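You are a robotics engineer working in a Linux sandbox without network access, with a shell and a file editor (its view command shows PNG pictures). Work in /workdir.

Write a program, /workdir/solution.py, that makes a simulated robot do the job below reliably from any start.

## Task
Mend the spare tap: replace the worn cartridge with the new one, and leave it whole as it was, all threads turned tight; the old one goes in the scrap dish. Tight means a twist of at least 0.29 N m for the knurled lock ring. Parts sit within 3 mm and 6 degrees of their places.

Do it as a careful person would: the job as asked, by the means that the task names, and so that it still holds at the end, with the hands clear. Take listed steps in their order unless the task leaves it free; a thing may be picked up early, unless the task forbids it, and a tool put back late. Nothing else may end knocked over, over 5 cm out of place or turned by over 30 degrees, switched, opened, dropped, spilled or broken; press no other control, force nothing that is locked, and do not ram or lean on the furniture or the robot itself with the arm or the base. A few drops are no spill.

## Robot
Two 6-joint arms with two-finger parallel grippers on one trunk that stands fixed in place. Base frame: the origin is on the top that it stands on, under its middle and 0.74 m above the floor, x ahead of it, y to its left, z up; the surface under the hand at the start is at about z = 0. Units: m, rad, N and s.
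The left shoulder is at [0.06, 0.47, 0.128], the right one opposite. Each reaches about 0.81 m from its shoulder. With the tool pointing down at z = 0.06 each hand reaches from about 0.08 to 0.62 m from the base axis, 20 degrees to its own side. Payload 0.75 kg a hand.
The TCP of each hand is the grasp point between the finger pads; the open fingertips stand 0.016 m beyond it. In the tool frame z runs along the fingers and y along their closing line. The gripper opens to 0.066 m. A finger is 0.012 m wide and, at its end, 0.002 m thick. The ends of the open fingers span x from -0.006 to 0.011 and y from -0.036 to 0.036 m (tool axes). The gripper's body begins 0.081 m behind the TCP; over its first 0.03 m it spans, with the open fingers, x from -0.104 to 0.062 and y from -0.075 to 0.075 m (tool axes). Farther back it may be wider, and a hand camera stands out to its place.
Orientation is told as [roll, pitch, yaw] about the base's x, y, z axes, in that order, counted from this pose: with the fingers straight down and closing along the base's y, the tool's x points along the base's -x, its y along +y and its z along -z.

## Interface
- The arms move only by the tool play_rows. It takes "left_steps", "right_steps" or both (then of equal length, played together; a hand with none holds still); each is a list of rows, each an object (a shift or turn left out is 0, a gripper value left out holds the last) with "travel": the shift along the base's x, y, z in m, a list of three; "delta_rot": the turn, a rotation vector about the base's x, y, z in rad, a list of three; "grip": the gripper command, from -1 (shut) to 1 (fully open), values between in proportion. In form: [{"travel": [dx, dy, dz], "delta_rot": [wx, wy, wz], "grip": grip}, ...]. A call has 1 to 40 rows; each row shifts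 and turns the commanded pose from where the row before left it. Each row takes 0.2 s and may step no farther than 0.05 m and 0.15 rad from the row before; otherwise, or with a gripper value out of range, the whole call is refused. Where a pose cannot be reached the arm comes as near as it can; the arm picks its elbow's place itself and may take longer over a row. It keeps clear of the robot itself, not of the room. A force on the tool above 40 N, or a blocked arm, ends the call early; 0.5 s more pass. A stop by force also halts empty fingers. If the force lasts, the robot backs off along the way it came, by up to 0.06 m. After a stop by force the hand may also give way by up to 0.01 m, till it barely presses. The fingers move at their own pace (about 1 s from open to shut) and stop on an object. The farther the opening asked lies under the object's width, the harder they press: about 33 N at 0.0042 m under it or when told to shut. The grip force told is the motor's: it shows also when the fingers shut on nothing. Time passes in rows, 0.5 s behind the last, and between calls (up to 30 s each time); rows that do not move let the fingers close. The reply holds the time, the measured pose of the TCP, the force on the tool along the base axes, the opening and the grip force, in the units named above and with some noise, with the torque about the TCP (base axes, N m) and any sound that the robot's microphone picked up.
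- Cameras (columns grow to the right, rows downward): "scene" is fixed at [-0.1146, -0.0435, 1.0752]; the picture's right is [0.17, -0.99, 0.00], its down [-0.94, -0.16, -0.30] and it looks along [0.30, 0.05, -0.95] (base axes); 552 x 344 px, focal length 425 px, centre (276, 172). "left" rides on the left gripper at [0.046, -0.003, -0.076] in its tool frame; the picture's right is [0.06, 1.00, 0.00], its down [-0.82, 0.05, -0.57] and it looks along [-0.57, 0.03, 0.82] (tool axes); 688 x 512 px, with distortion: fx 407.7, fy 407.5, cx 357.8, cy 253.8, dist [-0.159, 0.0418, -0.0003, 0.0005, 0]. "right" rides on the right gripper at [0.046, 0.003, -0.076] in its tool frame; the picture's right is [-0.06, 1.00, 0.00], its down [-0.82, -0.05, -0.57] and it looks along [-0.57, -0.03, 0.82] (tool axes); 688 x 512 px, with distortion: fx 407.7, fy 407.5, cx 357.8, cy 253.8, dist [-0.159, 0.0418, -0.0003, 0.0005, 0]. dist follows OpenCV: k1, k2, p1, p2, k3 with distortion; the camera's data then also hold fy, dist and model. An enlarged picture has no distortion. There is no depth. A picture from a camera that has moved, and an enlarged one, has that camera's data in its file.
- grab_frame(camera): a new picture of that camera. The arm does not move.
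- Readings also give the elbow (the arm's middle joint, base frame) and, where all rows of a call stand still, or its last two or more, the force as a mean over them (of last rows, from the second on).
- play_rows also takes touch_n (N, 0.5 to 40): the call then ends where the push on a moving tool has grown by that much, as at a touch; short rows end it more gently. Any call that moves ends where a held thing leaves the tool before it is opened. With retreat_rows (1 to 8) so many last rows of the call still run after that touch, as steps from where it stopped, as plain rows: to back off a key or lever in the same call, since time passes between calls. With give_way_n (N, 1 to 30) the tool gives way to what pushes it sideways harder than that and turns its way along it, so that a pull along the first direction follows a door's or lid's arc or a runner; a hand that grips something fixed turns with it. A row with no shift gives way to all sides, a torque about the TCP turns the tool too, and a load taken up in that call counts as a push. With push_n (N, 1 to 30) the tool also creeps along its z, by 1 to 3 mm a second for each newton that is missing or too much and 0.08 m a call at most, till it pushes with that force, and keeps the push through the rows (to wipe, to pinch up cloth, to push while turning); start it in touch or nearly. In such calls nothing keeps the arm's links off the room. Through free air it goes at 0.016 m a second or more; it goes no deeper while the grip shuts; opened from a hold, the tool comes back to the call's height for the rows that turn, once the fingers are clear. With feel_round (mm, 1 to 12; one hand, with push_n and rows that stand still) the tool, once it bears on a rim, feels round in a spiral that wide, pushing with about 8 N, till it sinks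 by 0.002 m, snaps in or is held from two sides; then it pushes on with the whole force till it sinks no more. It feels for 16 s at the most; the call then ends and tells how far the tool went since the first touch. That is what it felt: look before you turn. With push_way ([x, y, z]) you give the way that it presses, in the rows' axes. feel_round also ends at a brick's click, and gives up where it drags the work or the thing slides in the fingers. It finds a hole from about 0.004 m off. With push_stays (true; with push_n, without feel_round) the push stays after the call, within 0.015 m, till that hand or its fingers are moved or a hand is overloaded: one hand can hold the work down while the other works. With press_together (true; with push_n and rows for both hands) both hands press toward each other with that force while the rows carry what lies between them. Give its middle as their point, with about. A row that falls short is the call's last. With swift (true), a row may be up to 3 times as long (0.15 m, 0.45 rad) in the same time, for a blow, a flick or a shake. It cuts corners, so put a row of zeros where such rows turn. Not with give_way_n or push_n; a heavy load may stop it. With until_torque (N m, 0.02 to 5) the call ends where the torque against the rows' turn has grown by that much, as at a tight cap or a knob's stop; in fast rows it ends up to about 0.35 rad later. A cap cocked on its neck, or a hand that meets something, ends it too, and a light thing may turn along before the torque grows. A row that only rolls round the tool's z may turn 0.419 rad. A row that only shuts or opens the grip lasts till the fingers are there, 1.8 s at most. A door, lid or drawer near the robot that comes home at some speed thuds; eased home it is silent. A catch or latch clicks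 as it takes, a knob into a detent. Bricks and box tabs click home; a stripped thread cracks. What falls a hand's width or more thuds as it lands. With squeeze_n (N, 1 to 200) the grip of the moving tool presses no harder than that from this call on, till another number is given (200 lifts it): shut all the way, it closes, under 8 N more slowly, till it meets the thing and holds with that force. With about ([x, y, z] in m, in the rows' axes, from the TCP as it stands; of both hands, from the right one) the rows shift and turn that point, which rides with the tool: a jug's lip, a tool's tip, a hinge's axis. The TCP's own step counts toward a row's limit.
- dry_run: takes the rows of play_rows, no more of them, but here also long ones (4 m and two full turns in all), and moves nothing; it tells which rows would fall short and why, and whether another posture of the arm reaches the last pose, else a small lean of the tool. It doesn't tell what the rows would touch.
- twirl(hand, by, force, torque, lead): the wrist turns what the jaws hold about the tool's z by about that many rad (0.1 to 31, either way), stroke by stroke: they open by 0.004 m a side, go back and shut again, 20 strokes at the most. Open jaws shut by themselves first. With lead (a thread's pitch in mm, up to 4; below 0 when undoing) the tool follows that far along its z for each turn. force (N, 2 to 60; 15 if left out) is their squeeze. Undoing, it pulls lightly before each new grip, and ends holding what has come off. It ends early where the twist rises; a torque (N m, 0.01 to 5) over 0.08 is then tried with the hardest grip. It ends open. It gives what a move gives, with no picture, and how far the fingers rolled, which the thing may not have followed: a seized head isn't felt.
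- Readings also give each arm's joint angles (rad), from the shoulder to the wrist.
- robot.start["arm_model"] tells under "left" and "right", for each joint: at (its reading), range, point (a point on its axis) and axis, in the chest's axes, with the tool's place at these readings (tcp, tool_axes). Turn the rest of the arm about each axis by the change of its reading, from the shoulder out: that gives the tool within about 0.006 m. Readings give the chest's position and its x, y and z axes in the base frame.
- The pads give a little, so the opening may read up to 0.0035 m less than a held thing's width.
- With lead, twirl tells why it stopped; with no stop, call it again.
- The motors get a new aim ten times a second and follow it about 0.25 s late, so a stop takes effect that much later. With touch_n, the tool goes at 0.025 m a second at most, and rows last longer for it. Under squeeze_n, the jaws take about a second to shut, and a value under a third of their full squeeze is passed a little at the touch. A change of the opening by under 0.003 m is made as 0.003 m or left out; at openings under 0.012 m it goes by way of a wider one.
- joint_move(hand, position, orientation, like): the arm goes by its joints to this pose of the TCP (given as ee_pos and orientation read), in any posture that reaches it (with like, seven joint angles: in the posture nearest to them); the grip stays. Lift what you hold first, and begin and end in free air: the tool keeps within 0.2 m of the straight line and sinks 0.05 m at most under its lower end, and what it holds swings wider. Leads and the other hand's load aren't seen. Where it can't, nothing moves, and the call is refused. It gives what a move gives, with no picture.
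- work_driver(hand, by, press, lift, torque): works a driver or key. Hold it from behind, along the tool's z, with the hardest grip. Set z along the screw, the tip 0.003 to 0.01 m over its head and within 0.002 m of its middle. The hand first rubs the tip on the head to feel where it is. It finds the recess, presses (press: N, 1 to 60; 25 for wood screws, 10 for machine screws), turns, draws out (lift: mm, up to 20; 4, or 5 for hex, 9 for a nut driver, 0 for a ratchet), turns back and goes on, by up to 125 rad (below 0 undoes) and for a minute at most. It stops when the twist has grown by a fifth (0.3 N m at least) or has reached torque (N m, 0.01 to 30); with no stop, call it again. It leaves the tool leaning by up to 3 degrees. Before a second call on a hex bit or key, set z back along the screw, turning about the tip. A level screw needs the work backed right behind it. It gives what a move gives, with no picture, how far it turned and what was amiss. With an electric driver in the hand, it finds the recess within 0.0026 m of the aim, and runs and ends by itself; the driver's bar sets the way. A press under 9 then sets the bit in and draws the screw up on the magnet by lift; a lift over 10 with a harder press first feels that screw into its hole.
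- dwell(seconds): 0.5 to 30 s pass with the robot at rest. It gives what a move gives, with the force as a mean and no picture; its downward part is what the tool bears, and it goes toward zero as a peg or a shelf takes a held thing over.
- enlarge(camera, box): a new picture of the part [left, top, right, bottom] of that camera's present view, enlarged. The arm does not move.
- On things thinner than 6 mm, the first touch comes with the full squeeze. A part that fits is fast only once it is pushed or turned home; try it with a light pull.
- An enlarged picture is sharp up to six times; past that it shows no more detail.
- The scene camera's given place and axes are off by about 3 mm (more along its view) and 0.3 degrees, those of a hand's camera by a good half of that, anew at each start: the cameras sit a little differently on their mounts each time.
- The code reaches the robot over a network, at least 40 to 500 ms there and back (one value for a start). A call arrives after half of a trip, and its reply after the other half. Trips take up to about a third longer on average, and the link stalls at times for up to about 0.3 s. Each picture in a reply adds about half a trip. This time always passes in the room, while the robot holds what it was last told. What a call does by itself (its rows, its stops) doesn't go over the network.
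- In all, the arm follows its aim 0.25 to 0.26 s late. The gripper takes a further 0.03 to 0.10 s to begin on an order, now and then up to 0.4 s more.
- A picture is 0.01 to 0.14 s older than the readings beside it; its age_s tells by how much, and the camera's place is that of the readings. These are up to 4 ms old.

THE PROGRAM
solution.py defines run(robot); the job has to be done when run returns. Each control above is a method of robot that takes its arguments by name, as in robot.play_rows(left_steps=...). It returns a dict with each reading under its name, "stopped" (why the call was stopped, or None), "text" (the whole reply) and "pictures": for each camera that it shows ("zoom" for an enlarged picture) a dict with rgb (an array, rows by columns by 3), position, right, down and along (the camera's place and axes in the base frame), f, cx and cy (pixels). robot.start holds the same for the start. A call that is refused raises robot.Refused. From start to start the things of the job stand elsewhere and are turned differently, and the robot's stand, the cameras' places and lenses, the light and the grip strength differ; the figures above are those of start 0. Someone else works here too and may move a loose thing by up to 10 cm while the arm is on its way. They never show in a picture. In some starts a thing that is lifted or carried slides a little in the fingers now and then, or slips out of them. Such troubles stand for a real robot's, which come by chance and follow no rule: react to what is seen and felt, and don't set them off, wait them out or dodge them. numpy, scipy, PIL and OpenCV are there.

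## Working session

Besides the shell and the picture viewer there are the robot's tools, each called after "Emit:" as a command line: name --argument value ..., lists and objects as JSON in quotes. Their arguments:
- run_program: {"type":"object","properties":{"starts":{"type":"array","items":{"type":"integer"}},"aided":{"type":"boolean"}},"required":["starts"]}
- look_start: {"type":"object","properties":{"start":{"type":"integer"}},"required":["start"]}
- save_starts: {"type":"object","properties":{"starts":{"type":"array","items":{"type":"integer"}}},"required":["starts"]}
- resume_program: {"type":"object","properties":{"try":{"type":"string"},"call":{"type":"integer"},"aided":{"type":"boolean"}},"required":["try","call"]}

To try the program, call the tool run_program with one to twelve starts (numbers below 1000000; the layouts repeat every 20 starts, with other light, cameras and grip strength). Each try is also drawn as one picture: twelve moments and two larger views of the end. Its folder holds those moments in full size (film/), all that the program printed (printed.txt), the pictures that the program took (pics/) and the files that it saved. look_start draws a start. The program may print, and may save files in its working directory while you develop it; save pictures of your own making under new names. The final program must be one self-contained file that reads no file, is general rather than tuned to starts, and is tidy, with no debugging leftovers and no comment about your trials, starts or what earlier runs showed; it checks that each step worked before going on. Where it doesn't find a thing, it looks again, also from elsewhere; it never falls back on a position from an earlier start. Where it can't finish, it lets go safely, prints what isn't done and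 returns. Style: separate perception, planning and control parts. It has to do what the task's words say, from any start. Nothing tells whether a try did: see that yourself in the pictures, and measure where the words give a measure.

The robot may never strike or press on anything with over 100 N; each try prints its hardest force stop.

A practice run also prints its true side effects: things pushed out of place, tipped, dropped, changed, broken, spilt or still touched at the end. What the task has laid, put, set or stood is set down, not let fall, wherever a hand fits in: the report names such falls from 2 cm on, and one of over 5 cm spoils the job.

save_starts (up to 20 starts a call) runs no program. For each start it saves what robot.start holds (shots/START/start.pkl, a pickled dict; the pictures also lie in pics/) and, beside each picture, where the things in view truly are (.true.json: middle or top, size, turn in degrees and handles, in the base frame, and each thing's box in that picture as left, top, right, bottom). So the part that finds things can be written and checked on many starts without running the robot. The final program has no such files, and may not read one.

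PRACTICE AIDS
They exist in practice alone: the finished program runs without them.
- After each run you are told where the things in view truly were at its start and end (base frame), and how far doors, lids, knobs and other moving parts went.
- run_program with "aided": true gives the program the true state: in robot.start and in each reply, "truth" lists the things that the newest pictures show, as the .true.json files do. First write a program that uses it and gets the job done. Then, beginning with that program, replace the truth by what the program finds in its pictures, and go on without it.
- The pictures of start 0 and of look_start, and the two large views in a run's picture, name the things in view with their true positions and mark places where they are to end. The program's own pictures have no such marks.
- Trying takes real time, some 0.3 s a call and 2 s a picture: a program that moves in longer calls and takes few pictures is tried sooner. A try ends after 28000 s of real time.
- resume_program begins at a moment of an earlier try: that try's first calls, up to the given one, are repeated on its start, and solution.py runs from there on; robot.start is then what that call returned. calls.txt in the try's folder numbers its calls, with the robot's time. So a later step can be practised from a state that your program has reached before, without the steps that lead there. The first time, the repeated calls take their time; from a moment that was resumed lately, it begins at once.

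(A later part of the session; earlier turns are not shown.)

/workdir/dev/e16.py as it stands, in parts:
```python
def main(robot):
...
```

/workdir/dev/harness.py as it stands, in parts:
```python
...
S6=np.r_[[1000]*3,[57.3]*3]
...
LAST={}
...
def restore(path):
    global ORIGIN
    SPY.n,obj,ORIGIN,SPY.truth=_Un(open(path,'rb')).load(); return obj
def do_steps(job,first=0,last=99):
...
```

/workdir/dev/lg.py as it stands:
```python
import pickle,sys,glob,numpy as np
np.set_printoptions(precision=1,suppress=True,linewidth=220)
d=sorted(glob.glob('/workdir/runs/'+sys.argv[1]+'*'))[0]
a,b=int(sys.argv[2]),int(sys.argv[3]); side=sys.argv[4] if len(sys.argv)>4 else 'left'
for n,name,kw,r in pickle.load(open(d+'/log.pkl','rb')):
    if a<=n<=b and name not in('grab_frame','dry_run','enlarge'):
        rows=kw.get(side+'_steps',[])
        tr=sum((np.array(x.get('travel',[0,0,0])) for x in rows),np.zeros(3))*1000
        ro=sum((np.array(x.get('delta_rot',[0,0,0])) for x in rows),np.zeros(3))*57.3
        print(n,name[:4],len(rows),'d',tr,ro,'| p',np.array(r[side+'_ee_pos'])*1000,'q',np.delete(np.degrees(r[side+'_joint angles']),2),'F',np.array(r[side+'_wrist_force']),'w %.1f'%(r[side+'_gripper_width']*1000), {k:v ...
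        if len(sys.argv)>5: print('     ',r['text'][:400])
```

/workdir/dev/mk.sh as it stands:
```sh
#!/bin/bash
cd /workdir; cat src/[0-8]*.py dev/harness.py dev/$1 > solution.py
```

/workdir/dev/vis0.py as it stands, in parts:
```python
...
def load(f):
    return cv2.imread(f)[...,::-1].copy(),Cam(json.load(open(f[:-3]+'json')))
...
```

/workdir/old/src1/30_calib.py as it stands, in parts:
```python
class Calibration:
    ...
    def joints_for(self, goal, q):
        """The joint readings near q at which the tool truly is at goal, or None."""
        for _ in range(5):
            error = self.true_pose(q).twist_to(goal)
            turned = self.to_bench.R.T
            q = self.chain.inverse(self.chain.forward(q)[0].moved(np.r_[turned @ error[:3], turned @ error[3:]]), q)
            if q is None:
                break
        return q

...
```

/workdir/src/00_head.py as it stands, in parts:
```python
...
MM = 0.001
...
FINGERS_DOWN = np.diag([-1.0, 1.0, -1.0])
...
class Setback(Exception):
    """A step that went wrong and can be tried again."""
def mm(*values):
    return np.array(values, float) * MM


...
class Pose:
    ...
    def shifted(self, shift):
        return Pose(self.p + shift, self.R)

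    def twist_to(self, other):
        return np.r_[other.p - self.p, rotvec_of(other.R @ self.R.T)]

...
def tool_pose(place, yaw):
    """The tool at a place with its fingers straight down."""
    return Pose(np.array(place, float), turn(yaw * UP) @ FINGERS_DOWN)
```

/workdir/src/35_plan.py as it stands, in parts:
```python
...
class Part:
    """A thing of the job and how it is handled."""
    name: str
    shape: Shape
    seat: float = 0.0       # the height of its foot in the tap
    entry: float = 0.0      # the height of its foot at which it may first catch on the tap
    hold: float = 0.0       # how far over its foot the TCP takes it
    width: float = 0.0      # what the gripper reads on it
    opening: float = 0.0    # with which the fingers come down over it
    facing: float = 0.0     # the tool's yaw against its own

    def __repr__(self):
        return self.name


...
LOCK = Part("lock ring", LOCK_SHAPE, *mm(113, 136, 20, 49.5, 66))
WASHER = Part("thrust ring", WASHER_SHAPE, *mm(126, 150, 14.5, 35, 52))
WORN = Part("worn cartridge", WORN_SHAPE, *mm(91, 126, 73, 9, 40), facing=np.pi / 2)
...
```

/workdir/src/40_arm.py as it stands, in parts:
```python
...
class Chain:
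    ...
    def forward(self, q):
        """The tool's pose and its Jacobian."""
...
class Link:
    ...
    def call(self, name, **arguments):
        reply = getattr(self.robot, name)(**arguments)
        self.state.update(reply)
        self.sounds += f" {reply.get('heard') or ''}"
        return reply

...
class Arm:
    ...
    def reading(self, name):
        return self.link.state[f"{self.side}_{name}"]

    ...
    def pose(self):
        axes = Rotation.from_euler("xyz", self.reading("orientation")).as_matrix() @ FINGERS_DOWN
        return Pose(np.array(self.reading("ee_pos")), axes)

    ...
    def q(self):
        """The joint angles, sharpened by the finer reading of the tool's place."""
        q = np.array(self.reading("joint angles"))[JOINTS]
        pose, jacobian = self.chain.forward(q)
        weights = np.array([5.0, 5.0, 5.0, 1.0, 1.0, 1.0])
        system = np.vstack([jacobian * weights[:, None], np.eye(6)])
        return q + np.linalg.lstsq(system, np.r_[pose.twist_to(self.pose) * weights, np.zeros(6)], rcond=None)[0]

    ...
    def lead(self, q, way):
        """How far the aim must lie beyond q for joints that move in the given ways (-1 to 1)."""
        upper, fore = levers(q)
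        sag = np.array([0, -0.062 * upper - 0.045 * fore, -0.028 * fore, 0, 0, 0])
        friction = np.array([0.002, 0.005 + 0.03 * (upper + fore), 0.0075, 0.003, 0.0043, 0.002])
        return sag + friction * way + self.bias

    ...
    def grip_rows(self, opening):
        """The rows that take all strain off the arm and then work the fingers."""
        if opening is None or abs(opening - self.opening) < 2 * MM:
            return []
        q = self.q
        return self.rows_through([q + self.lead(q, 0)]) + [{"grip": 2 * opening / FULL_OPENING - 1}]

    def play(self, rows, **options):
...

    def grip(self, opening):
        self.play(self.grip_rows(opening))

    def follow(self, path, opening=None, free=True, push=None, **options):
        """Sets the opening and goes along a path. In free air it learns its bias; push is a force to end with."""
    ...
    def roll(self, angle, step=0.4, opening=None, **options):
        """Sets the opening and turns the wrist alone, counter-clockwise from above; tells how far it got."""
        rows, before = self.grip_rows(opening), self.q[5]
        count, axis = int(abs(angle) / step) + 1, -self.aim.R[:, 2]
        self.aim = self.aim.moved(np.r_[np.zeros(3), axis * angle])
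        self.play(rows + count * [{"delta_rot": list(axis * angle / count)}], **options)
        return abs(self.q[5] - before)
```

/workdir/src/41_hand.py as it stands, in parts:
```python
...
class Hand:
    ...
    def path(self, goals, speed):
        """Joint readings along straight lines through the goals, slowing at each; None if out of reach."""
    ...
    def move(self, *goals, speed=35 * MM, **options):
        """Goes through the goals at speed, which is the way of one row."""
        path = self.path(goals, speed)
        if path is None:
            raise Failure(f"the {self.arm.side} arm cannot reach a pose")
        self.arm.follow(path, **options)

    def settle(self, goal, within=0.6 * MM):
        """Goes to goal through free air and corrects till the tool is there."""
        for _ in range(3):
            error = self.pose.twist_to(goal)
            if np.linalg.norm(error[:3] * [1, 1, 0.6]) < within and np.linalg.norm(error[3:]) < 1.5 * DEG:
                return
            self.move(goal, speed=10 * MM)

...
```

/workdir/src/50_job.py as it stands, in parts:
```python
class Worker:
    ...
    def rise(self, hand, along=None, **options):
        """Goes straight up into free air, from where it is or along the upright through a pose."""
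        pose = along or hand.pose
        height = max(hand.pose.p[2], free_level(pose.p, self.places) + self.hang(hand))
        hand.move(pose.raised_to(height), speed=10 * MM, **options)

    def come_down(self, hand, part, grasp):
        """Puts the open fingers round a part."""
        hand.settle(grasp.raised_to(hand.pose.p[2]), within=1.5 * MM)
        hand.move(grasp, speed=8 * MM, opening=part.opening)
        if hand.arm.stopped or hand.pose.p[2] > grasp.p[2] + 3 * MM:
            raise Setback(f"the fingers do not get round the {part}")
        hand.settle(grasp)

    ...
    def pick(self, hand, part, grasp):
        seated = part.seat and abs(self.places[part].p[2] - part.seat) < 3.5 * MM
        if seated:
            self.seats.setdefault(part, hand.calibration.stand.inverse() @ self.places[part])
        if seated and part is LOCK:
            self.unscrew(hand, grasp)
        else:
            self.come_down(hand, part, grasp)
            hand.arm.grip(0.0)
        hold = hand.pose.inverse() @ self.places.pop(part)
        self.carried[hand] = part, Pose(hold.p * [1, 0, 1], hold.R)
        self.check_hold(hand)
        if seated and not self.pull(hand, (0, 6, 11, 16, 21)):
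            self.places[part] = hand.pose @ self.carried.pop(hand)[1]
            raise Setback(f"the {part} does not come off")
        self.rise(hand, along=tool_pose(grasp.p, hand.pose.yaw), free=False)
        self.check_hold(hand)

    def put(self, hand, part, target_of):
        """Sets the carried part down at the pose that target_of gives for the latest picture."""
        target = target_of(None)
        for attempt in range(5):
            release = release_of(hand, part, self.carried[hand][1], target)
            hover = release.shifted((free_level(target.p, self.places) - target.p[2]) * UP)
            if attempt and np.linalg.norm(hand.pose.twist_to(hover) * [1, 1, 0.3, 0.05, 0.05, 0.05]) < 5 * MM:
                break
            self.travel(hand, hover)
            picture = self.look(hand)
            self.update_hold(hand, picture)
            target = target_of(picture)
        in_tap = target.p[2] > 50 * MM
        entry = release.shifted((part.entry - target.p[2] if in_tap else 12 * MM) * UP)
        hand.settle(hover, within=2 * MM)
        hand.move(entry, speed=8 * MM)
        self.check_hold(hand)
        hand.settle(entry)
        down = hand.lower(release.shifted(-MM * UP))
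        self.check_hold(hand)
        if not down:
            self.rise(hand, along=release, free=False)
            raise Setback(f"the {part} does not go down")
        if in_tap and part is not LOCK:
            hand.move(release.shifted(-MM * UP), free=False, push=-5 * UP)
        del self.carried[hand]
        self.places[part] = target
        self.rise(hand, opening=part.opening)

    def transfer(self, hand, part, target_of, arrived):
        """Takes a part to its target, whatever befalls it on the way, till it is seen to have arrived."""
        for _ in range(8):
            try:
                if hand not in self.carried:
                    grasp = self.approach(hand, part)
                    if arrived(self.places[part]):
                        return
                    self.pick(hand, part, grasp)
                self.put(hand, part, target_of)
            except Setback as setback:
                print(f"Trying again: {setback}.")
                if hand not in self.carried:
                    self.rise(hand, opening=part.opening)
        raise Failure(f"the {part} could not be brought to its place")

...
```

```bash
cd /workdir; cat runs/021*/notes.txt
```

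```text
== 0 find the tap (call 2, t 5)
  look 4 l at [ 29 336 194] 206 0.97 inn [ 8.8 11.6  2.1] st [ 0.2 -1.1  0.1]
  look 6 l at [ -2 221 211] 233 0.93 inn [-2.6  0.7  1.1] st [ 0.1 -1.2  0.1]
== 1 take off the handle (call 6, t 12)
  look 8 l at [  0   0 209] 80 0.94 inn [ 0.2 -0.4 -0.1] st [ 0.1 -1.1  0.1]
    near handle 0.57 56 [  1.1  -0.5 152. ] err [ 1.1 -0.5 -0.2] 0.5
  ~ 14 pop
    pull True x1 w 42.8 grip 31.7
  look 17 l at [-14 163  69] 41 0.91 inn [-0.1 -1.9 -0.1] st [ 0.1 -1.1  0.1]
    held handle 0.64 55 [-16.4 163.8  47.6] err [-0.4  0.4 -0.6] 1.1 slide [ 1.8 -0.1  0.   0.4  2.7 -0.1]
    lower True calls 19-21 miss [-0.7  0.8  0.9 -0.1  0.1  0. ] F [-1.  6. -2.]
  look 23 l at [-15 165  65] 39 0.75 inn [-0.2  0.1  0.1] st [ 0.  -1.2  0.1]
    near handle 0.69 66 [-15.5 165.9   9. ] err [ 0.5  0.5 -0.2] 2.6
== 2 take off the cover dome (call 23, t 53)
  look 25 l at [  2   0 192] 113 0.84 inn [0.4 0.6 0.3] st [-0.  -0.6  0.1]
    near cover dome 0.87 161 [ -0.1  -0.3 108.9] err [-0.1 -0.3 -0.1] (yaw -0)
  ~ 32 pop
    pull True x1 w 56.4 grip 31.9
  look 35 l at [-33 235  86] 101 0.96 inn [ 0.6  0.3 -0.6] st [ 0.1 -0.6  0. ]
    held cover dome 0.88 127 [-33.4 235.   49.5] err [-0.4 -0.   0.5] (yaw -0) slide [-0.1  0.3 -0.2  0.  -0.2 -0. ]
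    lower True calls 39-42 miss [ 0.4 -1.   0.8 -0.2 -0.3 -0.1] F [1. 3. 1.]
  look 44 l at [-34 234  74] 91 0.95 inn [ 0.1  0.1 -0. ] st [ 0.2 -0.7  0. ]
    near cover dome 0.82 158 [-34.1 234.3   9. ] err [-0.1  0.3 -0. ] (yaw -0)
== 3 take off the heat limit ring (call 44, t 103)
  look 46 l at [  1   0 192] 105 0.84 inn [0.3 0.  0.4] st [ 0.1 -0.3  0. ]
    near heat limit ring 0.59 63 [  0.2  -0.2 134.1] err [ 0.2 -0.2  0.6] (yaw -0)
    pull True x2 w 29.9 grip 31.4
  look 53 l at [ 43 216  74] 34 0.89 inn [-0.4 -0.4  0.2] st [-0.1 -0.2  0.1]
    held heat limit ring 0.75 66 [ 43.1 217.3  56.7] err [0.1 1.3 1.2] (yaw -0) slide [ 1.   0.1 -1.2 -0.   1.1  0. ]
    lower True calls 58-61 miss [ 0.6 -0.7  2.1 -0.4 -0.1 -0.3] F [ 2. -4.  6.]
  look 63 l at [ 46 214  74] 55 0.93 inn [-0.1 -0.  -0.1] st [-0.3 -0.3  0.1]
    near heat limit ring 0.71 80 [ 45.6 214.1  18.1] err [-0.4  0.1 -0.4] (yaw -0)
== 4 take off the lock ring (call 63, t 149)
  look 65 l at [  0   0 191] 127 0.86 inn [-0.4  0.5 -0.1] st [-0.1 -0.   0.1]
    near lock ring 0.86 102 [ -0.1   0.2 112.9] err [-0.1  0.2  0.4] (yaw -0)
    roll 72 225 -> 224 T -0.08 F [-2.  8.  1.] w 49.0
    roll 77 225 -> 224 T 0.0 F [-1.  4. -0.] w 50.0
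    roll 82 225 -> 224 T -0.05 F [0. 3. 6.] w 48.6
    roll 87 225 -> 224 T -0.03 F [-1.  2.  2.] w 50.0
    roll 92 225 -> 224 T -0.02 F [ 1. -6.  3.] w 48.6
    pull True x1 w 48.6 grip 31.7
    pull True x1 w 48.6 grip 32.2
  look 97 l at [-45 303  76] 75 0.82 inn [ 0.4 -0.7 -0.4] st [-0.1 -1.1  0.1]
    held lock ring 0.88 97 [-44.5 301.1  56.3] err [-0.5 -0.9 -0.2] (yaw -121) slide [-2.3  0.  -0.8 -0.6 -0.8 -0.5]
    lower True calls 100-103 miss [ 0.2  0.1  0.9  0.3 -0.1  0.2] F [ 1. -0.  7.]
  look 105 l at [-45 305  74] 89 0.86 inn [ 0.  0. -0.] st [ 0.1 -1.9  0.1]
    near lock ring 0.79 107 [-44.6 302.    8.9] err [ 0.4 -1.  -0.6] (yaw -120)
== 5 take off the thrust ring (call 105, t 262)
  look 107 l at [  1  -1 191] 107 0.84 inn [-0.2 -0.2  0.4] st [ 0.1 -1.6  0.1]
    near thrust ring 0.68 68 [  0.4  -1.2 126.1] err [ 0.4 -1.2  0.6] (yaw -0)
    pull True x1 w 34.7 grip 31.5
  look 115 l at [ 45 286  71] 53 0.96 inn [ 0.4  0.1 -0.2] st [ 0.1 -1.6  0.1]
    held thrust ring 0.63 59 [ 44.5 286.4  57.6] err [-0.5  0.4  1.1] (yaw -0) slide [ 0.4  0.  -0.6 -0.1  0.5  0. ]
  ! 116 stopped in row 8 (left hand): the force on the tool passed its limit at 40 N (the readings are from after the stop); the commanded pose is now the mea
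  ! 118 stopped in row 4 (left hand): the force on the tool passed its limit at 40 N (the readings are from after the stop); the commanded pose is now the mea
  ! 119 stopped in row 4 (left hand): the force on the tool passed its limit at 40 N (the readings are from after the stop); the commanded pose is now the mea
    lower False calls 119-124 miss [ 2.5 -3.2 23.7 -0.9 -0.7 -0. ] F [-2.  1. 27.]
Trying again: the thrust ring does not go down.
  look 127 l at [ 43 289  64] 46 1.00 inn [-0.2 -0.   0. ] st [ 0.1 -1.5  0.1]
    held thrust ring 0.58 49 [ 43.  290.3  64.9] err [-0.   0.3  1.4] (yaw -1) truetilt 3 slide [  1.8  -0.1 -15.    0.    2.   -0. ]
  look 129 l at [ 44 283  56] 49 0.98 inn [-0.  -0.  -0.1] st [ 0.1 -1.5  0.1]
    held thrust ring 0.58 49 [ 43.7 284.8  56.5] err [-0.3  0.8  1. ] (yaw -1) slide [-0.  -0.  -0.2 -0.1 -0.6  0.1]
  ! 130 stopped in row 5 (left hand): the force on the tool passed its limit at 40 N (the readings are from after the stop); the commanded pose is now the mea
  ! 131 stopped in row 5 (left hand): the force on the tool passed its limit at 40 N (the readings are from after the stop); the commanded pose is now the mea
  ! 132 stopped in row 5 (left hand): the force on the tool passed its limit at 40 N (the readings are from after the stop); the commanded pose is now the mea
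  ! 133 stopped in row 5 (left hand): the force on the tool passed its limit at 40 N (the readings are from after the stop); the commanded pose is now the mea
    lower False calls 133-138 miss [ 1.6 -3.1 29.2 -0.7 -0.7  0.3] F [-2.  3. 13.]
Trying again: the thrust ring does not go down.
  look 141 l at [ 45 284  54] 38 0.81 inn [ 0.2  0.1 -0.1] st [ 0.1 -1.7  0.1]
    held thrust ring 0.49 38 [ 45.5 285.3  64.7] err [-0.5  0.3  1.2] (yaw -2) truetilt 6 slide [ -0.9   0.3 -10.1   0.1   5.2  -0.3]
  ! 143 stopped in row 8 (left hand): the force on the tool passed its limit at 40 N (the readings are from after the stop); the commanded pose is now the mea
  ! 144 stopped in row 6 (left hand): the force on the tool passed its limit at 40 N (the readings are from after the stop); the commanded pose is now the mea
  ! 145 stopped in row 7 (left hand): the force on the tool passed its limit at 40 N (the readings are from after the stop); the commanded pose is now the mea
    lower False calls 146-151 miss [ 3.8 -5.3 24.7 -1.  -0.5  0.1] F [-3.  0. 32.]
Trying again: the thrust ring does not go down.
  look 154 l at [ 43 286  46] 34 0.87 inn [-0.  0.  0.] st [ 0.2 -1.6  0.1]
    held thrust ring 0.49 36 [ 43.2 288.4  61.6] err [0.2 0.4 2.1] (yaw -3) truetilt 4 slide [  0.6   0.  -14.2  -0.1  -1.2  -0.1]
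  look 156 l at [ 43 284  54] 28 0.60 inn [-0.2 -0.1  0. ] st [ 0.2 -1.6  0.1]
    held thrust ring 0.48 35 [ 43.8 286.9  69. ] err [-0.2 -0.1  1.5] (yaw -3) truetilt 2 slide [  0.5   0.1 -14.2  -0.1  -1.4  -0.1]
  ! 160 stopped in row 4 (left hand): the force on the tool passed its limit at 40 N (the readings are from after the stop); the commanded pose is now the mea
  ! 161 stopped in row 5 (left hand): the force on the tool passed its limit at 40 N (the readings are from after the stop); the commanded pose is now the mea
  ! 162 stopped in row 5 (left hand): the force on the tool passed its limit at 40 N (the readings are from after the stop); the commanded pose is now the mea
    lower False calls 162-167 miss [ 3.7 -4.6 20.7 -1.  -0.7  0.1] F [-1. -2. 29.]
Trying again: the thrust ring does not go down.
  look 170 l at [ 44 285  50] 26 0.60 inn [-0.   0.  -0.1] st [ 0.2 -1.6  0.1]
    held thrust ring 0.44 31 [ 44.5 287.9  67.7] err [-0.5 -0.1  0.2] (yaw -4) truetilt 3 slide [  0.6   0.1 -17.2   0.    1.   -0. ]
  ! 173 stopped in row 6 (left hand): the force on the tool passed its limit at 40 N (the readings are from after the stop); the commanded pose is now the mea
  ! 174 stopped in row 5 (left hand): the force on the tool passed its limit at 40 N (the readings are from after the stop); the commanded pose is now the mea
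  ! 175 stopped in row 6 (left hand): the force on the tool passed its limit at 40 N (the readings are from after the stop); the commanded pose is now the mea
    lower False calls 175-180 miss [ 2.6 -2.4 20.  -1.2 -1.   0. ] F [-2.  2. 31.]
Trying again: the thrust ring does not go down.
  look 183 l at [ 44 286  50] NOFIT 25 0.58 inn [0. 0. 0.] st [ 0.2 -1.6  0.1]
    held thrust ring 0.46 32 [ 44.6 288.6  67.7] err [-0.4 -0.4 -0.8] (yaw -5) truetilt 3 slide [  1.    0.4 -17.1   0.1   4.2  -0.1]
  ! 186 stopped in row 6 (left hand): the force on the tool passed its limit at 40 N (the readings are from after the stop); the commanded pose is now the mea
  ! 188 stopped in row 7 (left hand): the force on the tool passed its limit at 40 N (the readings are from after the stop); the commanded pose is now the mea
  ! 193 stopped in row 6 (left hand): the force on the tool passed its limit at 40 N (the readings are from after the stop); the commanded pose is now the mea
    lower False calls 188-193 miss [ 2.7 -3.9 19.8 -0.9 -0.6  0. ] F [-3.  4.  2.]
Trying again: the thrust ring does not go down.
  look 196 l at [ 42 286  47] 25 0.66 inn [-0.1  0.  -0. ] st [ 0.2 -1.6  0.1]
    held thrust ring 0.45 31 [ 43.1 288.8  64.9] err [-0.9 -0.2 -1.6] (yaw -5) truetilt 4 slide [  0.8   0.3 -17.2   0.1   4.4  -0.2]
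  look 198 l at [ 44 285  55] NOFIT 25 0.48 inn [0. 0. 0.] st [ 0.2 -1.6  0.1]
    held thrust ring 0.43 30 [ 44.4 288.3  73.4] err [-0.6  0.3 -1.1] (yaw -5) truetilt 2 slide [  0.9   0.3 -17.2   0.1   4.4  -0.1]
  ! 201 stopped in row 7 (left hand): the force on the tool passed its limit at 40 N (the readings are from after the stop); the commanded pose is now the mea
  ! 204 stopped in row 4 (left hand): the force on the tool passed its limit at 40 N (the readings are from after the stop); the commanded pose is now the mea
  ! 206 stopped in row 3 (left hand): the force on the tool passed its limit at 40 N (the readings are from after the stop); the commanded pose is now the mea
  ! 207 stopped in row 4 (left hand): the force on the tool passed its limit at 40 N (the readings are from after the stop); the commanded pose is now the mea
  ! 208 stopped in row 4 (left hand): the force on the tool passed its limit at 40 N (the readings are from after the stop); the commanded pose is now the mea
    lower False calls 203-208 miss [ 2.4 -3.8 16.5 -0.7 -0.3  0.2] F [-4.  3.  0.]
Trying again: the thrust ring does not go down.
  look 211 l at [ 43 286  43] 25 0.69 inn [-0.2 -0.  -0. ] st [ 0.2 -1.6  0.1]
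    held thrust ring 0.49 33 [ 43.9 288.8  65.9] err [-1.1 -0.2 -0.6] (yaw -6) truetilt 4 slide [  1.1   0.1 -21.5   0.3   2.3  -0.1]
  look 213 l at [ 44 284  55] NOFIT 21 0.44 inn [0. 0. 0.] st [ 0.2 -1.6  0.1]
    held thrust ring 0.51 35 [ 44.6 287.3  77.1] err [-0.4 -0.7 -0.4] (yaw -6) slide [  1.1   0.1 -21.6   0.4   2.3  -0.1]
  look 215 l at [ 43 282  34] NOFIT 25 0.58 inn [0. 0. 0.] st [ 0.2 -1.6  0.1]
    held thrust ring 0.57 38 [ 43.6 286.4  56.7] err [-0.4  0.4  1.2] (yaw -6) slide [ 0.5 -0.1 -0.6  0.4  0.6 -0.5]
  ! 217 stopped in row 5 (left hand): the force on the tool passed its limit at 40 N (the readings are from after the stop); the commanded pose is now the mea
  ! 218 stopped in row 5 (left hand): the force on the tool passed its limit at 56 N (the readings are from after the stop); the commanded pose is now the mea
  ! 219 stopped in row 4 (left hand): the force on the tool passed its limit at 50 N (the readings are from after the stop); the commanded pose is now the mea
  ! 220 stopped in row 4 (left hand): the force on the tool passed its limit at 51 N (the readings are from after the stop); the commanded pose is now the mea
    lower False calls 220-225 miss [ 2.7 -3.4 33.7 -1.2 -1.1  0.2] F [ 1. -0. 12.]
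Trying again: the thrust ring does not go down.
Traceback (most recent call last):
  File "solution.py", line 1597, in run
    try: main(SPY)
         ~~~~^^^^^
  File "solution.py", line 1601, in main
    link=Link(robot); job=Job(link,*find_hands(link)); do_steps(job)
                                                       ~~~~~~~~^^^^^
  File "solution.py", line 1582, in do_steps
    print(f'== {i} {name} (call {SPY.n}, t {SPY.t:.0f})'); step()
                                                           ~~~~^^
  File "solution.py", line 1449, in <lambda>
    yield f"take off the {part}", lambda part=part: self.take_off(part)
                                                    ~~~~~~~~~~~~~^^^^^^
  File "solution.py", line 1396, in take_off
    self.transfer(self.left, part, lambda picture: rest, lambda place: place.p[1] > TAP_ZONE)
    ~~~~~~~~~~~~~^^^^^^^^^^^^^^^^^^^^^^^^^^^^^^^^^^^^^^^^^^^^^^^^^^^^^^^^^^^^^^^^^^^^^^^^^^^^
  File "solution.py", line 1325, in transfer
    raise Failure(f"the {part} could not be brought to its place")
<run_path>.Failure: the thrust ring could not be brought to its place
```

```bash
cd /workdir; cat > dev/ed.py <<'E'
def sub(f,a,b,n=1):
    f='/workdir/'+f; s=open(f).read(); assert s.count(a)>=1,(f,a); assert n!=1 or s.count(a)==1,('many',f,a); open(f,'w').write(s.replace(a,b))
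E
python3 - <<'E'
import sys; sys.path.insert(0,'/workdir/dev')
from ed import sub
sub('src/35_plan.py',"    facing: float = 0.0     # the tool's yaw against its own\n","    facing: float = 0.0     # the tool's yaw against its own\n    squeeze: float = 200    # N; a hard grip on the thrust ring would pinch the cartridge too\n")
sub('src/35_plan.py','*mm(126, 150, 14.5, 35, 52))','*mm(126, 150, 15.5, 36, 52), squeeze=12)')
sub('src/40_arm.py','''    def grip(self, opening):
        self.play(self.grip_rows(opening))''','''    def shut(self, squeeze):
        self.play(self.grip_rows(0.0), squeeze_n=squeeze)''')
sub('src/50_job.py','hand.arm.grip(0.0)','hand.arm.shut(part.squeeze)')
sub('src/40_arm.py','''        rows, before = self.grip_rows(opening), self.q[5]''','''        rows, before = self.grip_rows(opening), self.q[5]
        options["squeeze_n"] = 200''')
sub('src/41_hand.py','''        self.arm.follow(path, **options)
''','''        self.arm.follow(path, **options)
        if self.arm.stopped:
            raise Setback(f"the {self.arm.side} hand was stopped on its way")
''')
sub('src/50_job.py','if hand.arm.stopped or hand.pose.p[2] > grasp.p[2] + 3 * MM:','if hand.pose.p[2] > grasp.p[2] + 3 * MM:')
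sub('src/50_job.py','''        if not down:
            self.rise(hand, along=release, free=False)
            raise''','''        if not down:
            raise''')
sub('src/50_job.py','''                if hand not in self.carried:
                    self.rise(hand, opening=part.opening)
''','''                self.rise(hand, opening=None if hand in self.carried else part.opening, free=False)
''')
sub('src/50_job.py','for _ in range(8):\n            try','for _ in range(5):\n            try')
E
cat > dev/res.sh <<'E'
#!/bin/bash
# res.sh RUN STEP [LAST]
cd /workdir; d=$(ls -d runs/$1* | head -1)
echo "def main(robot):
    do_steps(restore('/workdir/$d/cp_$2.pkl'),$2,${3:-99})" > dev/_res.py; dev/mk.sh _res.py; echo $d; grep "^== $2 " $d/notes.txt
E
chmod +x dev/res.sh; dev/res.sh 021 5
```

```text
runs/021_start14
== 5 take off the thrust ring (call 105, t 262)
```

Emit:
resume_program --try "021_start14" --call 105 --aided true

```text
start 14: the program ran to its end; ended at 572 s after 123 calls; force stops 0; side effects: none; picture: runs/022_start14/film.png
truly, at the start (base frame, m): new cartridge middle [0.218, -0.205, 0.047], turned -60.0 degrees; cover dome middle [0.173, -0.02, 0.129], turned -90.0 degrees; tap handle middle [0.14, -0.02, 0.168], turned -90.0 degrees; scrap dish inside top [0.118, -0.295, 0.013], turned -90.0 degrees; yellow t-shirt middle [0.319, -0.557, 0.037], its own corners (two of the hem, then the upper outer ends) [[0.323, -0.636, 0.006], [0.315, -0.564, 0.006], [0.417, -0.508, 0.006], [0.242, -0.612, 0.006]], the middle of its top edge [0.342, -0.473, 0.01], 21% lying open; washing basket middle [0.328, -0.56, 0.04], turned 0.0 degrees; scrap dish middle [0.118, -0.295, 0.022], turned -90.0 degrees; trap leaflet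 middle [0.617, 0.412, 0.133], turned -90.0 degrees
truly, at the end (base frame, m): new cartridge middle [0.173, -0.02, 0.128], turned -90.0 degrees; thrust ring middle [0.173, -0.02, 0.128], turned -90.0 degrees; heat limit ring middle [0.219, 0.194, 0.023], turned -90.0 degrees; knurled lock ring middle [0.173, -0.02, 0.125], turned 159.0 degrees; cover dome middle [0.139, 0.214, 0.029], turned -90.0 degrees; tap handle middle [0.124, 0.146, 0.025], turned -91.0 degrees; worn cartridge middle [0.119, -0.294, 0.051], turned -90.0 degrees; scrap dish inside top [0.118, -0.295, 0.013], turned -90.0 degrees; tap stand middle [0.181, -0.047, 0.065], turned -90.0 degrees; tap parts board middle [0.158, -0.02, 0.01], turned -90.0 degrees; scrap dish middle [0.118, -0.295, 0.022], turned -90.0 degrees; tap leaflet middle [0.39, 0.066, 0.133], turned -88.0 degrees; yellow t-shirt middle [0.319, -0.557, 0.037], its own corners (two of the hem, then the upper outer ends) [[0.323, -0.636, 0.006], [0.315, -0.564, 0.006], [0.417, -0.508, 0.006], [0.242, -0.612, 0.006]], the middle of its top edge [0.342, -0.473, 0.01], 21% lying open; washing basket middle [0.328, -0.56, 0.04], turned 0.0 degrees; filter leaflet middle [0.617, -0.02, 0.133], turned -90.0 degrees
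```

```bash
cd /workdir; cat runs/022*/notes.txt
```

```text
== 5 take off the thrust ring (call 105, t 0)
  look 107 l at [  1  -1 191] 108 0.84 inn [-0.4 -0.3  0.4] st [ 0.1 -1.6  0.1]
    near thrust ring 0.73 73 [  0.4  -1.3 126.1] err [ 0.4 -1.3  0.6] (yaw -0)
    pull True x1 w 35.4 grip 9.7
  look 114 l at [ 45 287  73] 54 0.95 inn [ 0.8  0.2 -0.1] st [ 0.2 -1.6  0.1]
    held thrust ring 0.76 74 [ 45.1 286.3  58.3] err [0.1 0.3 0.8] (yaw -0) slide [ 0.5  0.1 -1.2 -0.   0.4  0. ]
    lower True calls 118-121 miss [ 0.7 -0.2  1.4 -0.2 -0.1 -0.1] F [-4.  3.  3.]
  look 123 l at [ 46 286  73] 79 0.98 inn [-0.5  0.3  0. ] st [ 0.2 -1.6  0.1]
    near thrust ring 0.67 82 [ 46.1 285.4  18.1] err [ 0.1  0.4 -0.4] (yaw -0)
== 6 find the new cartridge and the dish (call 123, t 307)
  look 125 r at [  22 -322  189] 232 0.94 inn [ 1.   3.6 -0.8] st [0.2 0.5 0. ]
    anywhere new cartridge 0.92 172 [  45.5 -183.6    8.3] err [ 0.5  1.4 -1.2] 2.1
    anywhere scrap dish 1.00 198 [ -55.4 -274.6    7.9] err [-0.4  0.4 -1.6] 0.1
  look 127 r at [   0 -220  211] 220 0.92 inn [-0.6 -0.4  0.3] st [0.1 0.6 0. ]
== 7 put the worn cartridge in the scrap dish (call 127, t 316)
  look 129 r at [  0   1 193] 96 1.02 inn [1.  1.1 0.4] st [-0.1  0.6  0. ]
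    near worn cartridge 0.74 136 [ 0.3  0.4 91.3] err [-0.7  0.4  0.8] 0.3
    pull True x1 w 8.8 grip 31.9
  look 135 r at [ -56 -275  164] 82 1.00 inn [-0.2 -1.  -0.3] st [-0.   0.7  0. ]
    held worn cartridge 0.68 63 [ -55.8 -274.5   89.4] err [-0.8  0.5 -1.1] 0.1 slide [-0.9  0.   1.8 -0.2  1.   0. ]
    near scrap dish 0.99 124 [ -55.4 -273.1    8. ] err [-0.4  1.9 -1.5] 0.0
    lower True calls 136-139 miss [ 0.6  0.   1.6  0.1 -0.1 -0.2] F [2. 1. 6.]
  look 141 r at [ -54 -274  111] 112 0.99 inn [ 0.4 -0.1 -0.3] st [-0.2  0.7  0.1]
    near worn cartridge 0.84 148 [ -54.3 -273.4   12.6] err [-0.3  0.6 -0.9] -0.6
== 8 fit the new cartridge (call 141, t 352)
  look 143 r at [  46 -183  114] 88 1.00 inn [0.4 0.1 0.5] st [-0.2  0.6  0. ]
    near new cartridge 0.89 160 [  44.8 -184.4    8.6] err [-0.2  0.6 -0.9] -0.1
  look 152 r at [  0   0 203] 66 0.99 inn [-0.1  0.1 -0.7] st [-0.1  0.7  0. ]
    held new cartridge 0.82 75 [ -0.3   1.4 129. ] err [-0.3  0.4 -1.5] 0.1 slide [-0.5 -0.   1.5  0.1  1.  -0.7]
    lower True calls 156-160 miss [-0.9 -0.3  1.5  0.1 -0.   0.1] F [ 0. -0. -2.]
  look 163 r at [  0   0 193] 96 1.01 inn [-0.1 -0.2  0.2] st [-0.1  0.2  0. ]
    near new cartridge 0.74 135 [ 0.   0.1 91.3] err [0.  0.1 0.8] -0.1
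== 9 put back the thrust ring (call 164, t 409)
  look 165 l at [ 47 285  74] 81 0.94 inn [0.2 0.2 0.1] st [ 0.2 -1.8  0.1]
    near thrust ring 0.64 78 [ 46.  285.2  18.3] err [-0.   0.2 -0.2] (yaw -0)
  look 171 l at [  1  -2 191] 75 0.91 inn [-0.  -0.5 -0.4] st [ 0.1 -1.4  0.1]
    held thrust ring 0.83 79 [  0.6  -1.2 177.3] err [-0.4 -0.2  1.8] (yaw -0) slide [ 0.9  0.  -1.6  0.1  2.5 -0. ]
    lower True calls 172-175 miss [ 0.3 -0.6  2.2 -0.3  0.3 -0. ] F [-2. 12. -5.]
  look 178 l at [  0  -1 192] 109 0.90 inn [0.1 0.6 0.2] st [ 0.  -1.2  0.1]
    near thrust ring 0.72 73 [  0.1  -1.2 126.1] err [ 0.1 -0.2  0.6] (yaw -0)
== 10 put back the lock ring (call 178, t 443)
  look 180 l at [-44 302  73] 91 0.83 inn [-0.5 -0.3 -0.3] st [-0.  -2.   0.1]
    near lock ring 0.85 115 [-44.8 302.    8.8] err [ 0.2 -1.  -0.7] (yaw -120)
  look 185 l at [ -1  -3 197] 84 0.91 inn [-0.2 -0.4  0.4] st [ 0.1 -1.6  0.1]
    held lock ring 0.85 93 [ -1.2  -2.5 177.6] err [-0.2 -1.5  0.1] (yaw -120) slide [ 0.4  0.1 -0.3 -0.3 -0.1  0. ]
    lower True calls 191-193 miss [-0.  -0.3  1.  -0.4  0.6 -0.1] F [ 1. -4. -2.]
  look 195 l at [ -1  -1 191] 125 0.90 inn [-0.1  0.2  0.3] st [ 0.  -1.2  0.1]
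    near lock ring 0.84 97 [  0.   -1.4 118.8] err [ 0.  -0.4  0.3] (yaw -120)
    roll 201 -225 -> 224 T 0.07 F [ 2. -2.  0.] w 49.6
    roll 206 -225 -> 224 T 0.04 F [  3. -10.   4.] w 49.0
    roll 209 -225 -> 224 T 0.06 F [ 1. -3. -1.] w 50.0
  ! 214 stopped in row 7 (left hand): the torque grew by the amount asked; the commanded pose is now the measured one
    roll 214 -225 -> 31 T -0.1 F [ 2. -5.  2.] w 48.6
    roll 215 -1 -> 0 T -0.05 F [1. 1. 1.] w 48.6
    roll 216 -1 -> 1 T 0.1 F [ 1. -3.  0.] w 48.6
    roll 217 -1 -> 1 T 0.06 F [-0. -2. -0.] w 48.6
    roll 218 -1 -> 1 T 0.1 F [-2.  8. -1.] w 48.6
    roll 219 -1 -> 1 T 0.1 F [-2.  6.  1.] w 48.6
    roll 220 -1 -> 1 T 0.09 F [-1.  6.  0.] w 48.6
    roll 221 -1 -> 1 T 0.1 F [-0. -2. -0.] w 48.6
    roll 222 -1 -> 1 T 0.1 F [ 1. -5.  1.] w 48.6
    roll 223 -1 -> 1 T 0.09 F [-1. -3.  1.] w 48.6
    roll 224 -1 -> 1 T 0.06 F [ 1. -5.  2.] w 48.6
    roll 225 -1 -> 1 T 0.07 F [ 0. -5.  2.] w 48.6
    roll 226 -1 -> 1 T 0.07 F [ 0. -1.  0.] w 48.6
  SHORT 228 left hand out of reach, approached as far as the arm can row 2 (row 2: the arm would meet the robot's body; short by 0.002 m and 0.07 rad)
Traceback (most recent call last):
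  File "solution.py", line 1599, in run
    try: main(SPY)
         ~~~~^^^^^
  File "solution.py", line 1603, in main
    do_steps(restore('/workdir/runs/021_start14/cp_5.pkl'),5,99)
    ~~~~~~~~^^^^^^^^^^^^^^^^^^^^^^^^^^^^^^^^^^^^^^^^^^^^^^^^^^^^
  File "solution.py", line 1584, in do_steps
    print(f'== {i} {name} (call {SPY.n}, t {SPY.t:.0f})'); step()
                                                           ~~~~^^
  File "solution.py", line 1456, in <lambda>
    yield f"put back the {part}", lambda part=part: self.put_back(part)
                                                    ~~~~~~~~~~~~~^^^^^^
  File "solution.py", line 1426, in put_back
    fast = self.screw(hand)
  File "solution.py", line 1364, in screw
    hand.settle(start.shifted(max(THREAD_TURNS - turns, 0) * THREAD_PITCH * UP))
    ~~~~~~~~~~~^^^^^^^^^^^^^^^^^^^^^^^^^^^^^^^^^^^^^^^^^^^^^^^^^^^^^^^^^^^^^^^^^
  File "solution.py", line 1136, in settle
    self.move(goal, speed=10 * MM)
    ~~~~~~~~~^^^^^^^^^^^^^^^^^^^^^
  File "solution.py", line 1128, in move
    raise Setback(f"the {self.arm.side} hand was stopped on its way")
<run_path>.Setback: the left hand was stopped on its way
```

```bash
cd /workdir; python3 dev/lg.py 022 207 228; python3 - <<'E'
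import pickle
log=pickle.load(open('runs/022_start14/log.pkl','rb'))
for n,name,kw,r in log:
    if n in (214,): print(n,r['text'])
    if n in (214,227,228): print(n,{k:(v if 'steps' not in k else [{a:[round(float(x),4) for x in b] if isinstance(b,list) else b for a,b in row.items()} for row in v[:4]]) for k,v in kw.items()})
E
```

```text
207 play 12 d [ 1.2  0.6 -0.4] [  9.8  18.2 224. ] | p [166.1 -25.8 136.6] q [ 76.5  29.4  65.2   3.6  82.9 155.1] F [ 1.  -6.7  2. ] w 66.0 {}
208 play 5 d [-1.3 -0.7 -0.7] [-0.2  0.4 -0. ] | p [165.  -26.  134.7] q [ 76.5  29.4  65.6   3.8  82.5 156. ] F [ 2.4 -6.6  0.2] w 66.0 {}
209 play 29 d [ 0.3  0.1 -0.3] [ -10.6  -19.6 -223.7] | p [165.2 -25.5 134.1] q [ 76.5  29.4  65.7   3.8  82.5 -68.3] F [ 1.2 -2.6 -0.8] w 50.0 {}
210 play 12 d [-0.   0.4 -0.6] [ 10.8  19.2 223.9] | p [164.8 -25.8 133.4] q [ 76.5  29.4  65.9   3.8  82.2 155.1] F [ 2.7 -9.9  2.4] w 66.0 {}
211 play 5 d [-0.5 -0.6  0.1] [-0.1  0.1 -0.3] | p [164.  -25.7 134.1] q [ 76.5  29.4  65.8   4.2  82.4 155.7] F [ 0.8 -3.8  1. ] w 66.0 {}
212 play 5 d [ 0.3 -0.1  0.1] [-0.  -0.1  0. ] | p [164.3 -26.7 136.1] q [ 76.5  29.4  65.4   4.1  82.5 155.7] F [ 0.2 -0.3 -1.2] w 66.0 {}
213 play 5 d [ 0.1  0.4 -0.7] [ 0.1 -0.   0. ] | p [164.7 -24.7 132.1] q [ 76.5  29.4  66.1   3.8  82.2 155.7] F [-0.3  2.  -2.1] w 66.0 {}
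214 play 29 d [ 0.3 -0.  -0.1] [ -10.4  -19.5 -224. ] | p [165.7 -24.7 132.3] q [ 76.5  29.4  66.1   3.8  82.1 124.9] F [ 1.6 -5.1  2.1] w 48.6 {'stopped': 'stopped in row 7 (left hand): the torque grew by the amount asked; the commanded pose is now the measured one'}
215 play 1 d [0. 0. 0.] [-0.  -0.  -0.8] | p [165.7 -24.7 132.3] q [ 76.5  29.4  66.1   3.8  82.1 125. ] F [1.2 1.3 0.7] w 48.6 {}
216 play 1 d [0. 0. 0.] [-0.  -0.  -0.8] | p [165.7 -24.7 132.3] q [ 76.5  29.4  66.1   3.8  82.1 124.4] F [ 1.1 -2.7  0.5] w 48.6 {}
217 play 1 d [0. 0. 0.] [-0.  -0.  -0.8] | p [165.7 -24.7 132.3] q [ 76.5  29.4  66.1   3.8  82.1 123.8] F [-0.3 -2.5 -0.4] w 48.6 {}
218 play 1 d [0. 0. 0.] [-0.  -0.  -0.8] | p [165.7 -24.7 132.3] q [ 76.5  29.4  66.2   3.8  82.1 122.6] F [-1.8  8.3 -0.8] w 48.6 {}
219 play 1 d [0. 0. 0.] [-0.  -0.  -0.8] | p [165.7 -24.7 132.2] q [ 76.5  29.4  66.1   3.8  82.1 122. ] F [-1.6  5.9  0.6] w 48.6 {}
220 play 1 d [0. 0. 0.] [-0.  -0.  -0.8] | p [165.7 -24.7 132.2] q [ 76.5  29.4  66.1   3.8  82.2 121.4] F [-1.   6.2  0. ] w 48.6 {}
221 play 1 d [0. 0. 0.] [-0.  -0.  -0.8] | p [165.7 -24.7 132.2] q [ 76.5  29.4  66.1   3.8  82.2 120.2] F [-0.4 -2.4 -0.2] w 48.6 {}
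222 play 1 d [0. 0. 0.] [-0.  -0.  -0.8] | p [165.8 -24.7 132.2] q [ 76.5  29.4  66.1   3.8  82.2 119.4] F [ 0.7 -5.3  0.8] w 48.6 {}
223 play 1 d [0. 0. 0.] [-0.  -0.  -0.8] | p [165.8 -24.7 132.2] q [ 76.5  29.4  66.1   3.8  82.2 118.7] F [-0.9 -2.7  1. ] w 48.6 {}
224 play 1 d [0. 0. 0.] [-0.  -0.  -0.8] | p [165.8 -24.7 132.2] q [ 76.5  29.4  66.1   3.8  82.1 117.9] F [ 0.8 -5.1  1.9] w 48.6 {}
225 play 1 d [0. 0. 0.] [-0.  -0.  -0.8] | p [165.8 -24.7 132.2] q [ 76.4  29.4  66.1   3.9  82.1 117. ] F [ 0.4 -4.9  1.6] w 48.6 {}
226 play 1 d [0. 0. 0.] [-0.  -0.  -0.8] | p [165.8 -24.7 132.2] q [ 76.4  29.4  66.1   3.9  82.1 116.4] F [ 0.4 -1.4  0.1] w 48.6 {}
227 play 4 d [-0.4 -1.2 17.5] [-0.5  2.3 31.8] | p [166.3 -24.7 136.1] q [ 76.6  29.1  65.8   3.3  82.5 147.8] F [ 1.  -3.5 -3.8] w 65.6 {}
228 play 7 d [-1.1 -1.2  1.8] [0.3 0.8 8.3] | p [166.4 -25.8 138.4] q [ 76.6  29.1  65.5   3.2  82.6 148.6] F [-1.9  7.9 -5.6] w 65.6 {}
214 t: 554.0
left_ee_pos: [0.1657, -0.0247, 0.1323]
left_orientation: [0.005, 0.077, 0.854]
left_wrist_force: [1.6, -5.1, 2.1]
left_ft_torque: [0.16, 0.26, -0.1]
left_gripper_width: 0.0486
left_finger_force: 31.7
left_joint angles: [1.335, 0.513, 0.0, 1.154, 0.066, 1.433, 2.18]
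left_elbow: [0.1068, 0.276, 0.3599]
right_ee_pos: [0.1945, -0.3447, 0.1906]
right_orientation: [-0.007, 0.009, 1.579]
right_wrist_force: [0.2, -0.3, 0.3]
right_ft_torque: [-0.01, 0.01, 0.01]
right_gripper_width: 0.0398
right_finger_force: 0.0
right_joint angles: [0.761, -0.583, 0.0, 2.224, -0.01, 1.503, -0.817]
right_elbow: [-0.0228, -0.5499, 0.4109]
left joints allow a turn about the tool's z of: [5.236, -0.873]
chest position: [0.0002, 0.0, 0.1281]
chest axes: [[1.0, 0.0, 0.0], [0.0, 1.0, 0.0], [0.0, 0.0, 1.0]]
stopped in row 7 (left hand): the torque grew by the amount asked; the commanded pose is now the measured one
214 {'left_steps': [{'travel': [0.0003, -0.0, -0.0001], 'delta_rot': [-0.0013, -0.002, -0.0003]}, {'grip': -1.0}, {'delta_rot': [-0.0067, -0.0125, -0.1447]}, {'delta_rot': [-0.0067, -0.0125, -0.1447]}], 'until_torque': 0.25, 'squeeze_n': 200}
227 {'left_steps': [{'travel': [-0.0004, -0.0012, 0.0175], 'delta_rot': [-0.0328, -0.007, 0.0205]}, {'grip': np.float64(1.0)}, {'delta_rot': [0.0123, 0.0237, 0.2672]}, {'delta_rot': [0.0123, 0.0237, 0.2672]}], 'squeeze_n': 200}
228 {'left_steps': [{'travel': [0.0008, -0.0016, -0.0048], 'delta_rot': [0.0114, -0.0036, 0.0091]}, {'travel': [-0.0009, -0.0008, -0.0012], 'delta_rot': [0.0025, 0.0137, 0.0767]}, {'travel': [-0.0007, -0.0011, 0.0002], 'delta_rot': [-0.0015, 0.0044, 0.0338]}, {'travel': [-0.0001, -0.0004, 0.0], 'delta_rot': [-0.0004, 0.0021, 0.0156]}]}
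```

```bash
cd /workdir; cat > dev/e17.py <<'E'
def main(robot):
    job=restore('/workdir/runs/021_start14/cp_1.pkl'); h=job.left; a=h.arm
    def ik(goal,q):
        for _ in range(30):
            p,J=a.chain.forward(q); q=q+np.linalg.solve(J.T@J+1e-8*np.eye(6),J.T@p.twist_to(goal))
        return q
    def st(tag):
        q=a.q; print(tag,SPY.n,'p',a.pose.p*1000,'aim-p',(a.aim.p-a.pose.p)*1000,'aim-q-lead',np.degrees(ik(a.aim,q)-q-a.lead(q,0)).round(2).tolist(),'F',np.round(a.reading('wrist_force')))
    g=tool_pose(mm(20,0,230),-1.57)
    h.move(g); h.settle(g); st('settled')
    job.link.call('dwell',seconds=1); st('dwell')
    job.link.call('play_rows',left_steps=[{'delta_rot':[0,0,0.1]}]*6,until_torque=0.02); a.aim=a.pose; st('stop')
    job.link.call('dwell',seconds=2); st('dwell')
    a.play([{}]*3); st('zero rows')
    a.roll(0.1); st('roll')
    job.link.call('dwell',seconds=2); st('dwell')
    for i in range(2):
        a.play([{'travel':[0,0,0.01]}]*3); a.aim=a.aim.shifted(mm(0,0,30)); st('up30')
        a.play([{'travel':[0,0,-0.01]}]*3); a.aim=a.aim.shifted(mm(0,0,-30)); st('down30')
    b=a.bias.copy()
    h.move(g.shifted(mm(0,30,30)),free=False); st('away'); h.move(g,free=False); st('back'); print(g.twist_to(h.pose)*S6)
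    job.link.call('joint_move',hand='left',position=list(a.aim.p),orientation=list(Rotation.from_matrix(a.aim.R@FINGERS_DOWN).as_euler('xyz')),like=a.reading('joint angles')); st('jm')
    h.move(g.shifted(mm(0,30,30)),free=False); st('away'); h.move(g,free=False); st('back'); print(g.twist_to(h.pose)*S6)
E
dev/mk.sh e17.py
```

```text
(no output)
```

Emit:
resume_program --try "021_start14" --call 6

```text
start 14: the program ran to its end; ended at 57 s after 19 calls; force stops 0; side effects: none; picture: runs/023_start14/film.png
truly, at the start (base frame, m): new cartridge middle [0.218, -0.205, 0.047], turned -60.0 degrees; cover dome middle [0.173, -0.02, 0.129], turned -90.0 degrees; tap handle middle [0.14, -0.02, 0.168], turned -90.0 degrees; scrap dish inside top [0.118, -0.295, 0.013], turned -90.0 degrees; yellow t-shirt middle [0.319, -0.557, 0.037], its own corners (two of the hem, then the upper outer ends) [[0.323, -0.636, 0.006], [0.315, -0.564, 0.006], [0.417, -0.508, 0.006], [0.242, -0.612, 0.006]], the middle of its top edge [0.342, -0.473, 0.01], 21% lying open; washing basket middle [0.328, -0.56, 0.04], turned 0.0 degrees; scrap dish middle [0.118, -0.295, 0.022], turned -90.0 degrees; trap leaflet middle [0.617, 0.412, 0.133], turned -90.0 degrees
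truly, at the end (base frame, m): new cartridge middle [0.218, -0.205, 0.047], turned -60.0 degrees; cover dome middle [0.173, -0.02, 0.129], turned -90.0 degrees; tap handle middle [0.14, -0.02, 0.168], turned -90.0 degrees; scrap dish inside top [0.118, -0.295, 0.013], turned -90.0 degrees; tap stand middle [0.181, -0.047, 0.065], turned -90.0 degrees; tap parts board middle [0.158, -0.02, 0.01], turned -90.0 degrees; scrap dish middle [0.118, -0.295, 0.022], turned -90.0 degrees; tap leaflet middle [0.39, 0.066, 0.133], turned -88.0 degrees; yellow t-shirt middle [0.319, -0.557, 0.037], its own corners (two of the hem, then the upper outer ends) [[0.323, -0.636, 0.006], [0.315, -0.564, 0.006], [0.417, -0.508, 0.006], [0.242, -0.612, 0.006]], the middle of its top edge [0.342, -0.473, 0.01], 21% lying open; washing basket middle [0.328, -0.56, 0.04], turned 0.0 degrees; filter leaflet middle [0.617, -0.02, 0.133], turned -90.0 degrees
```

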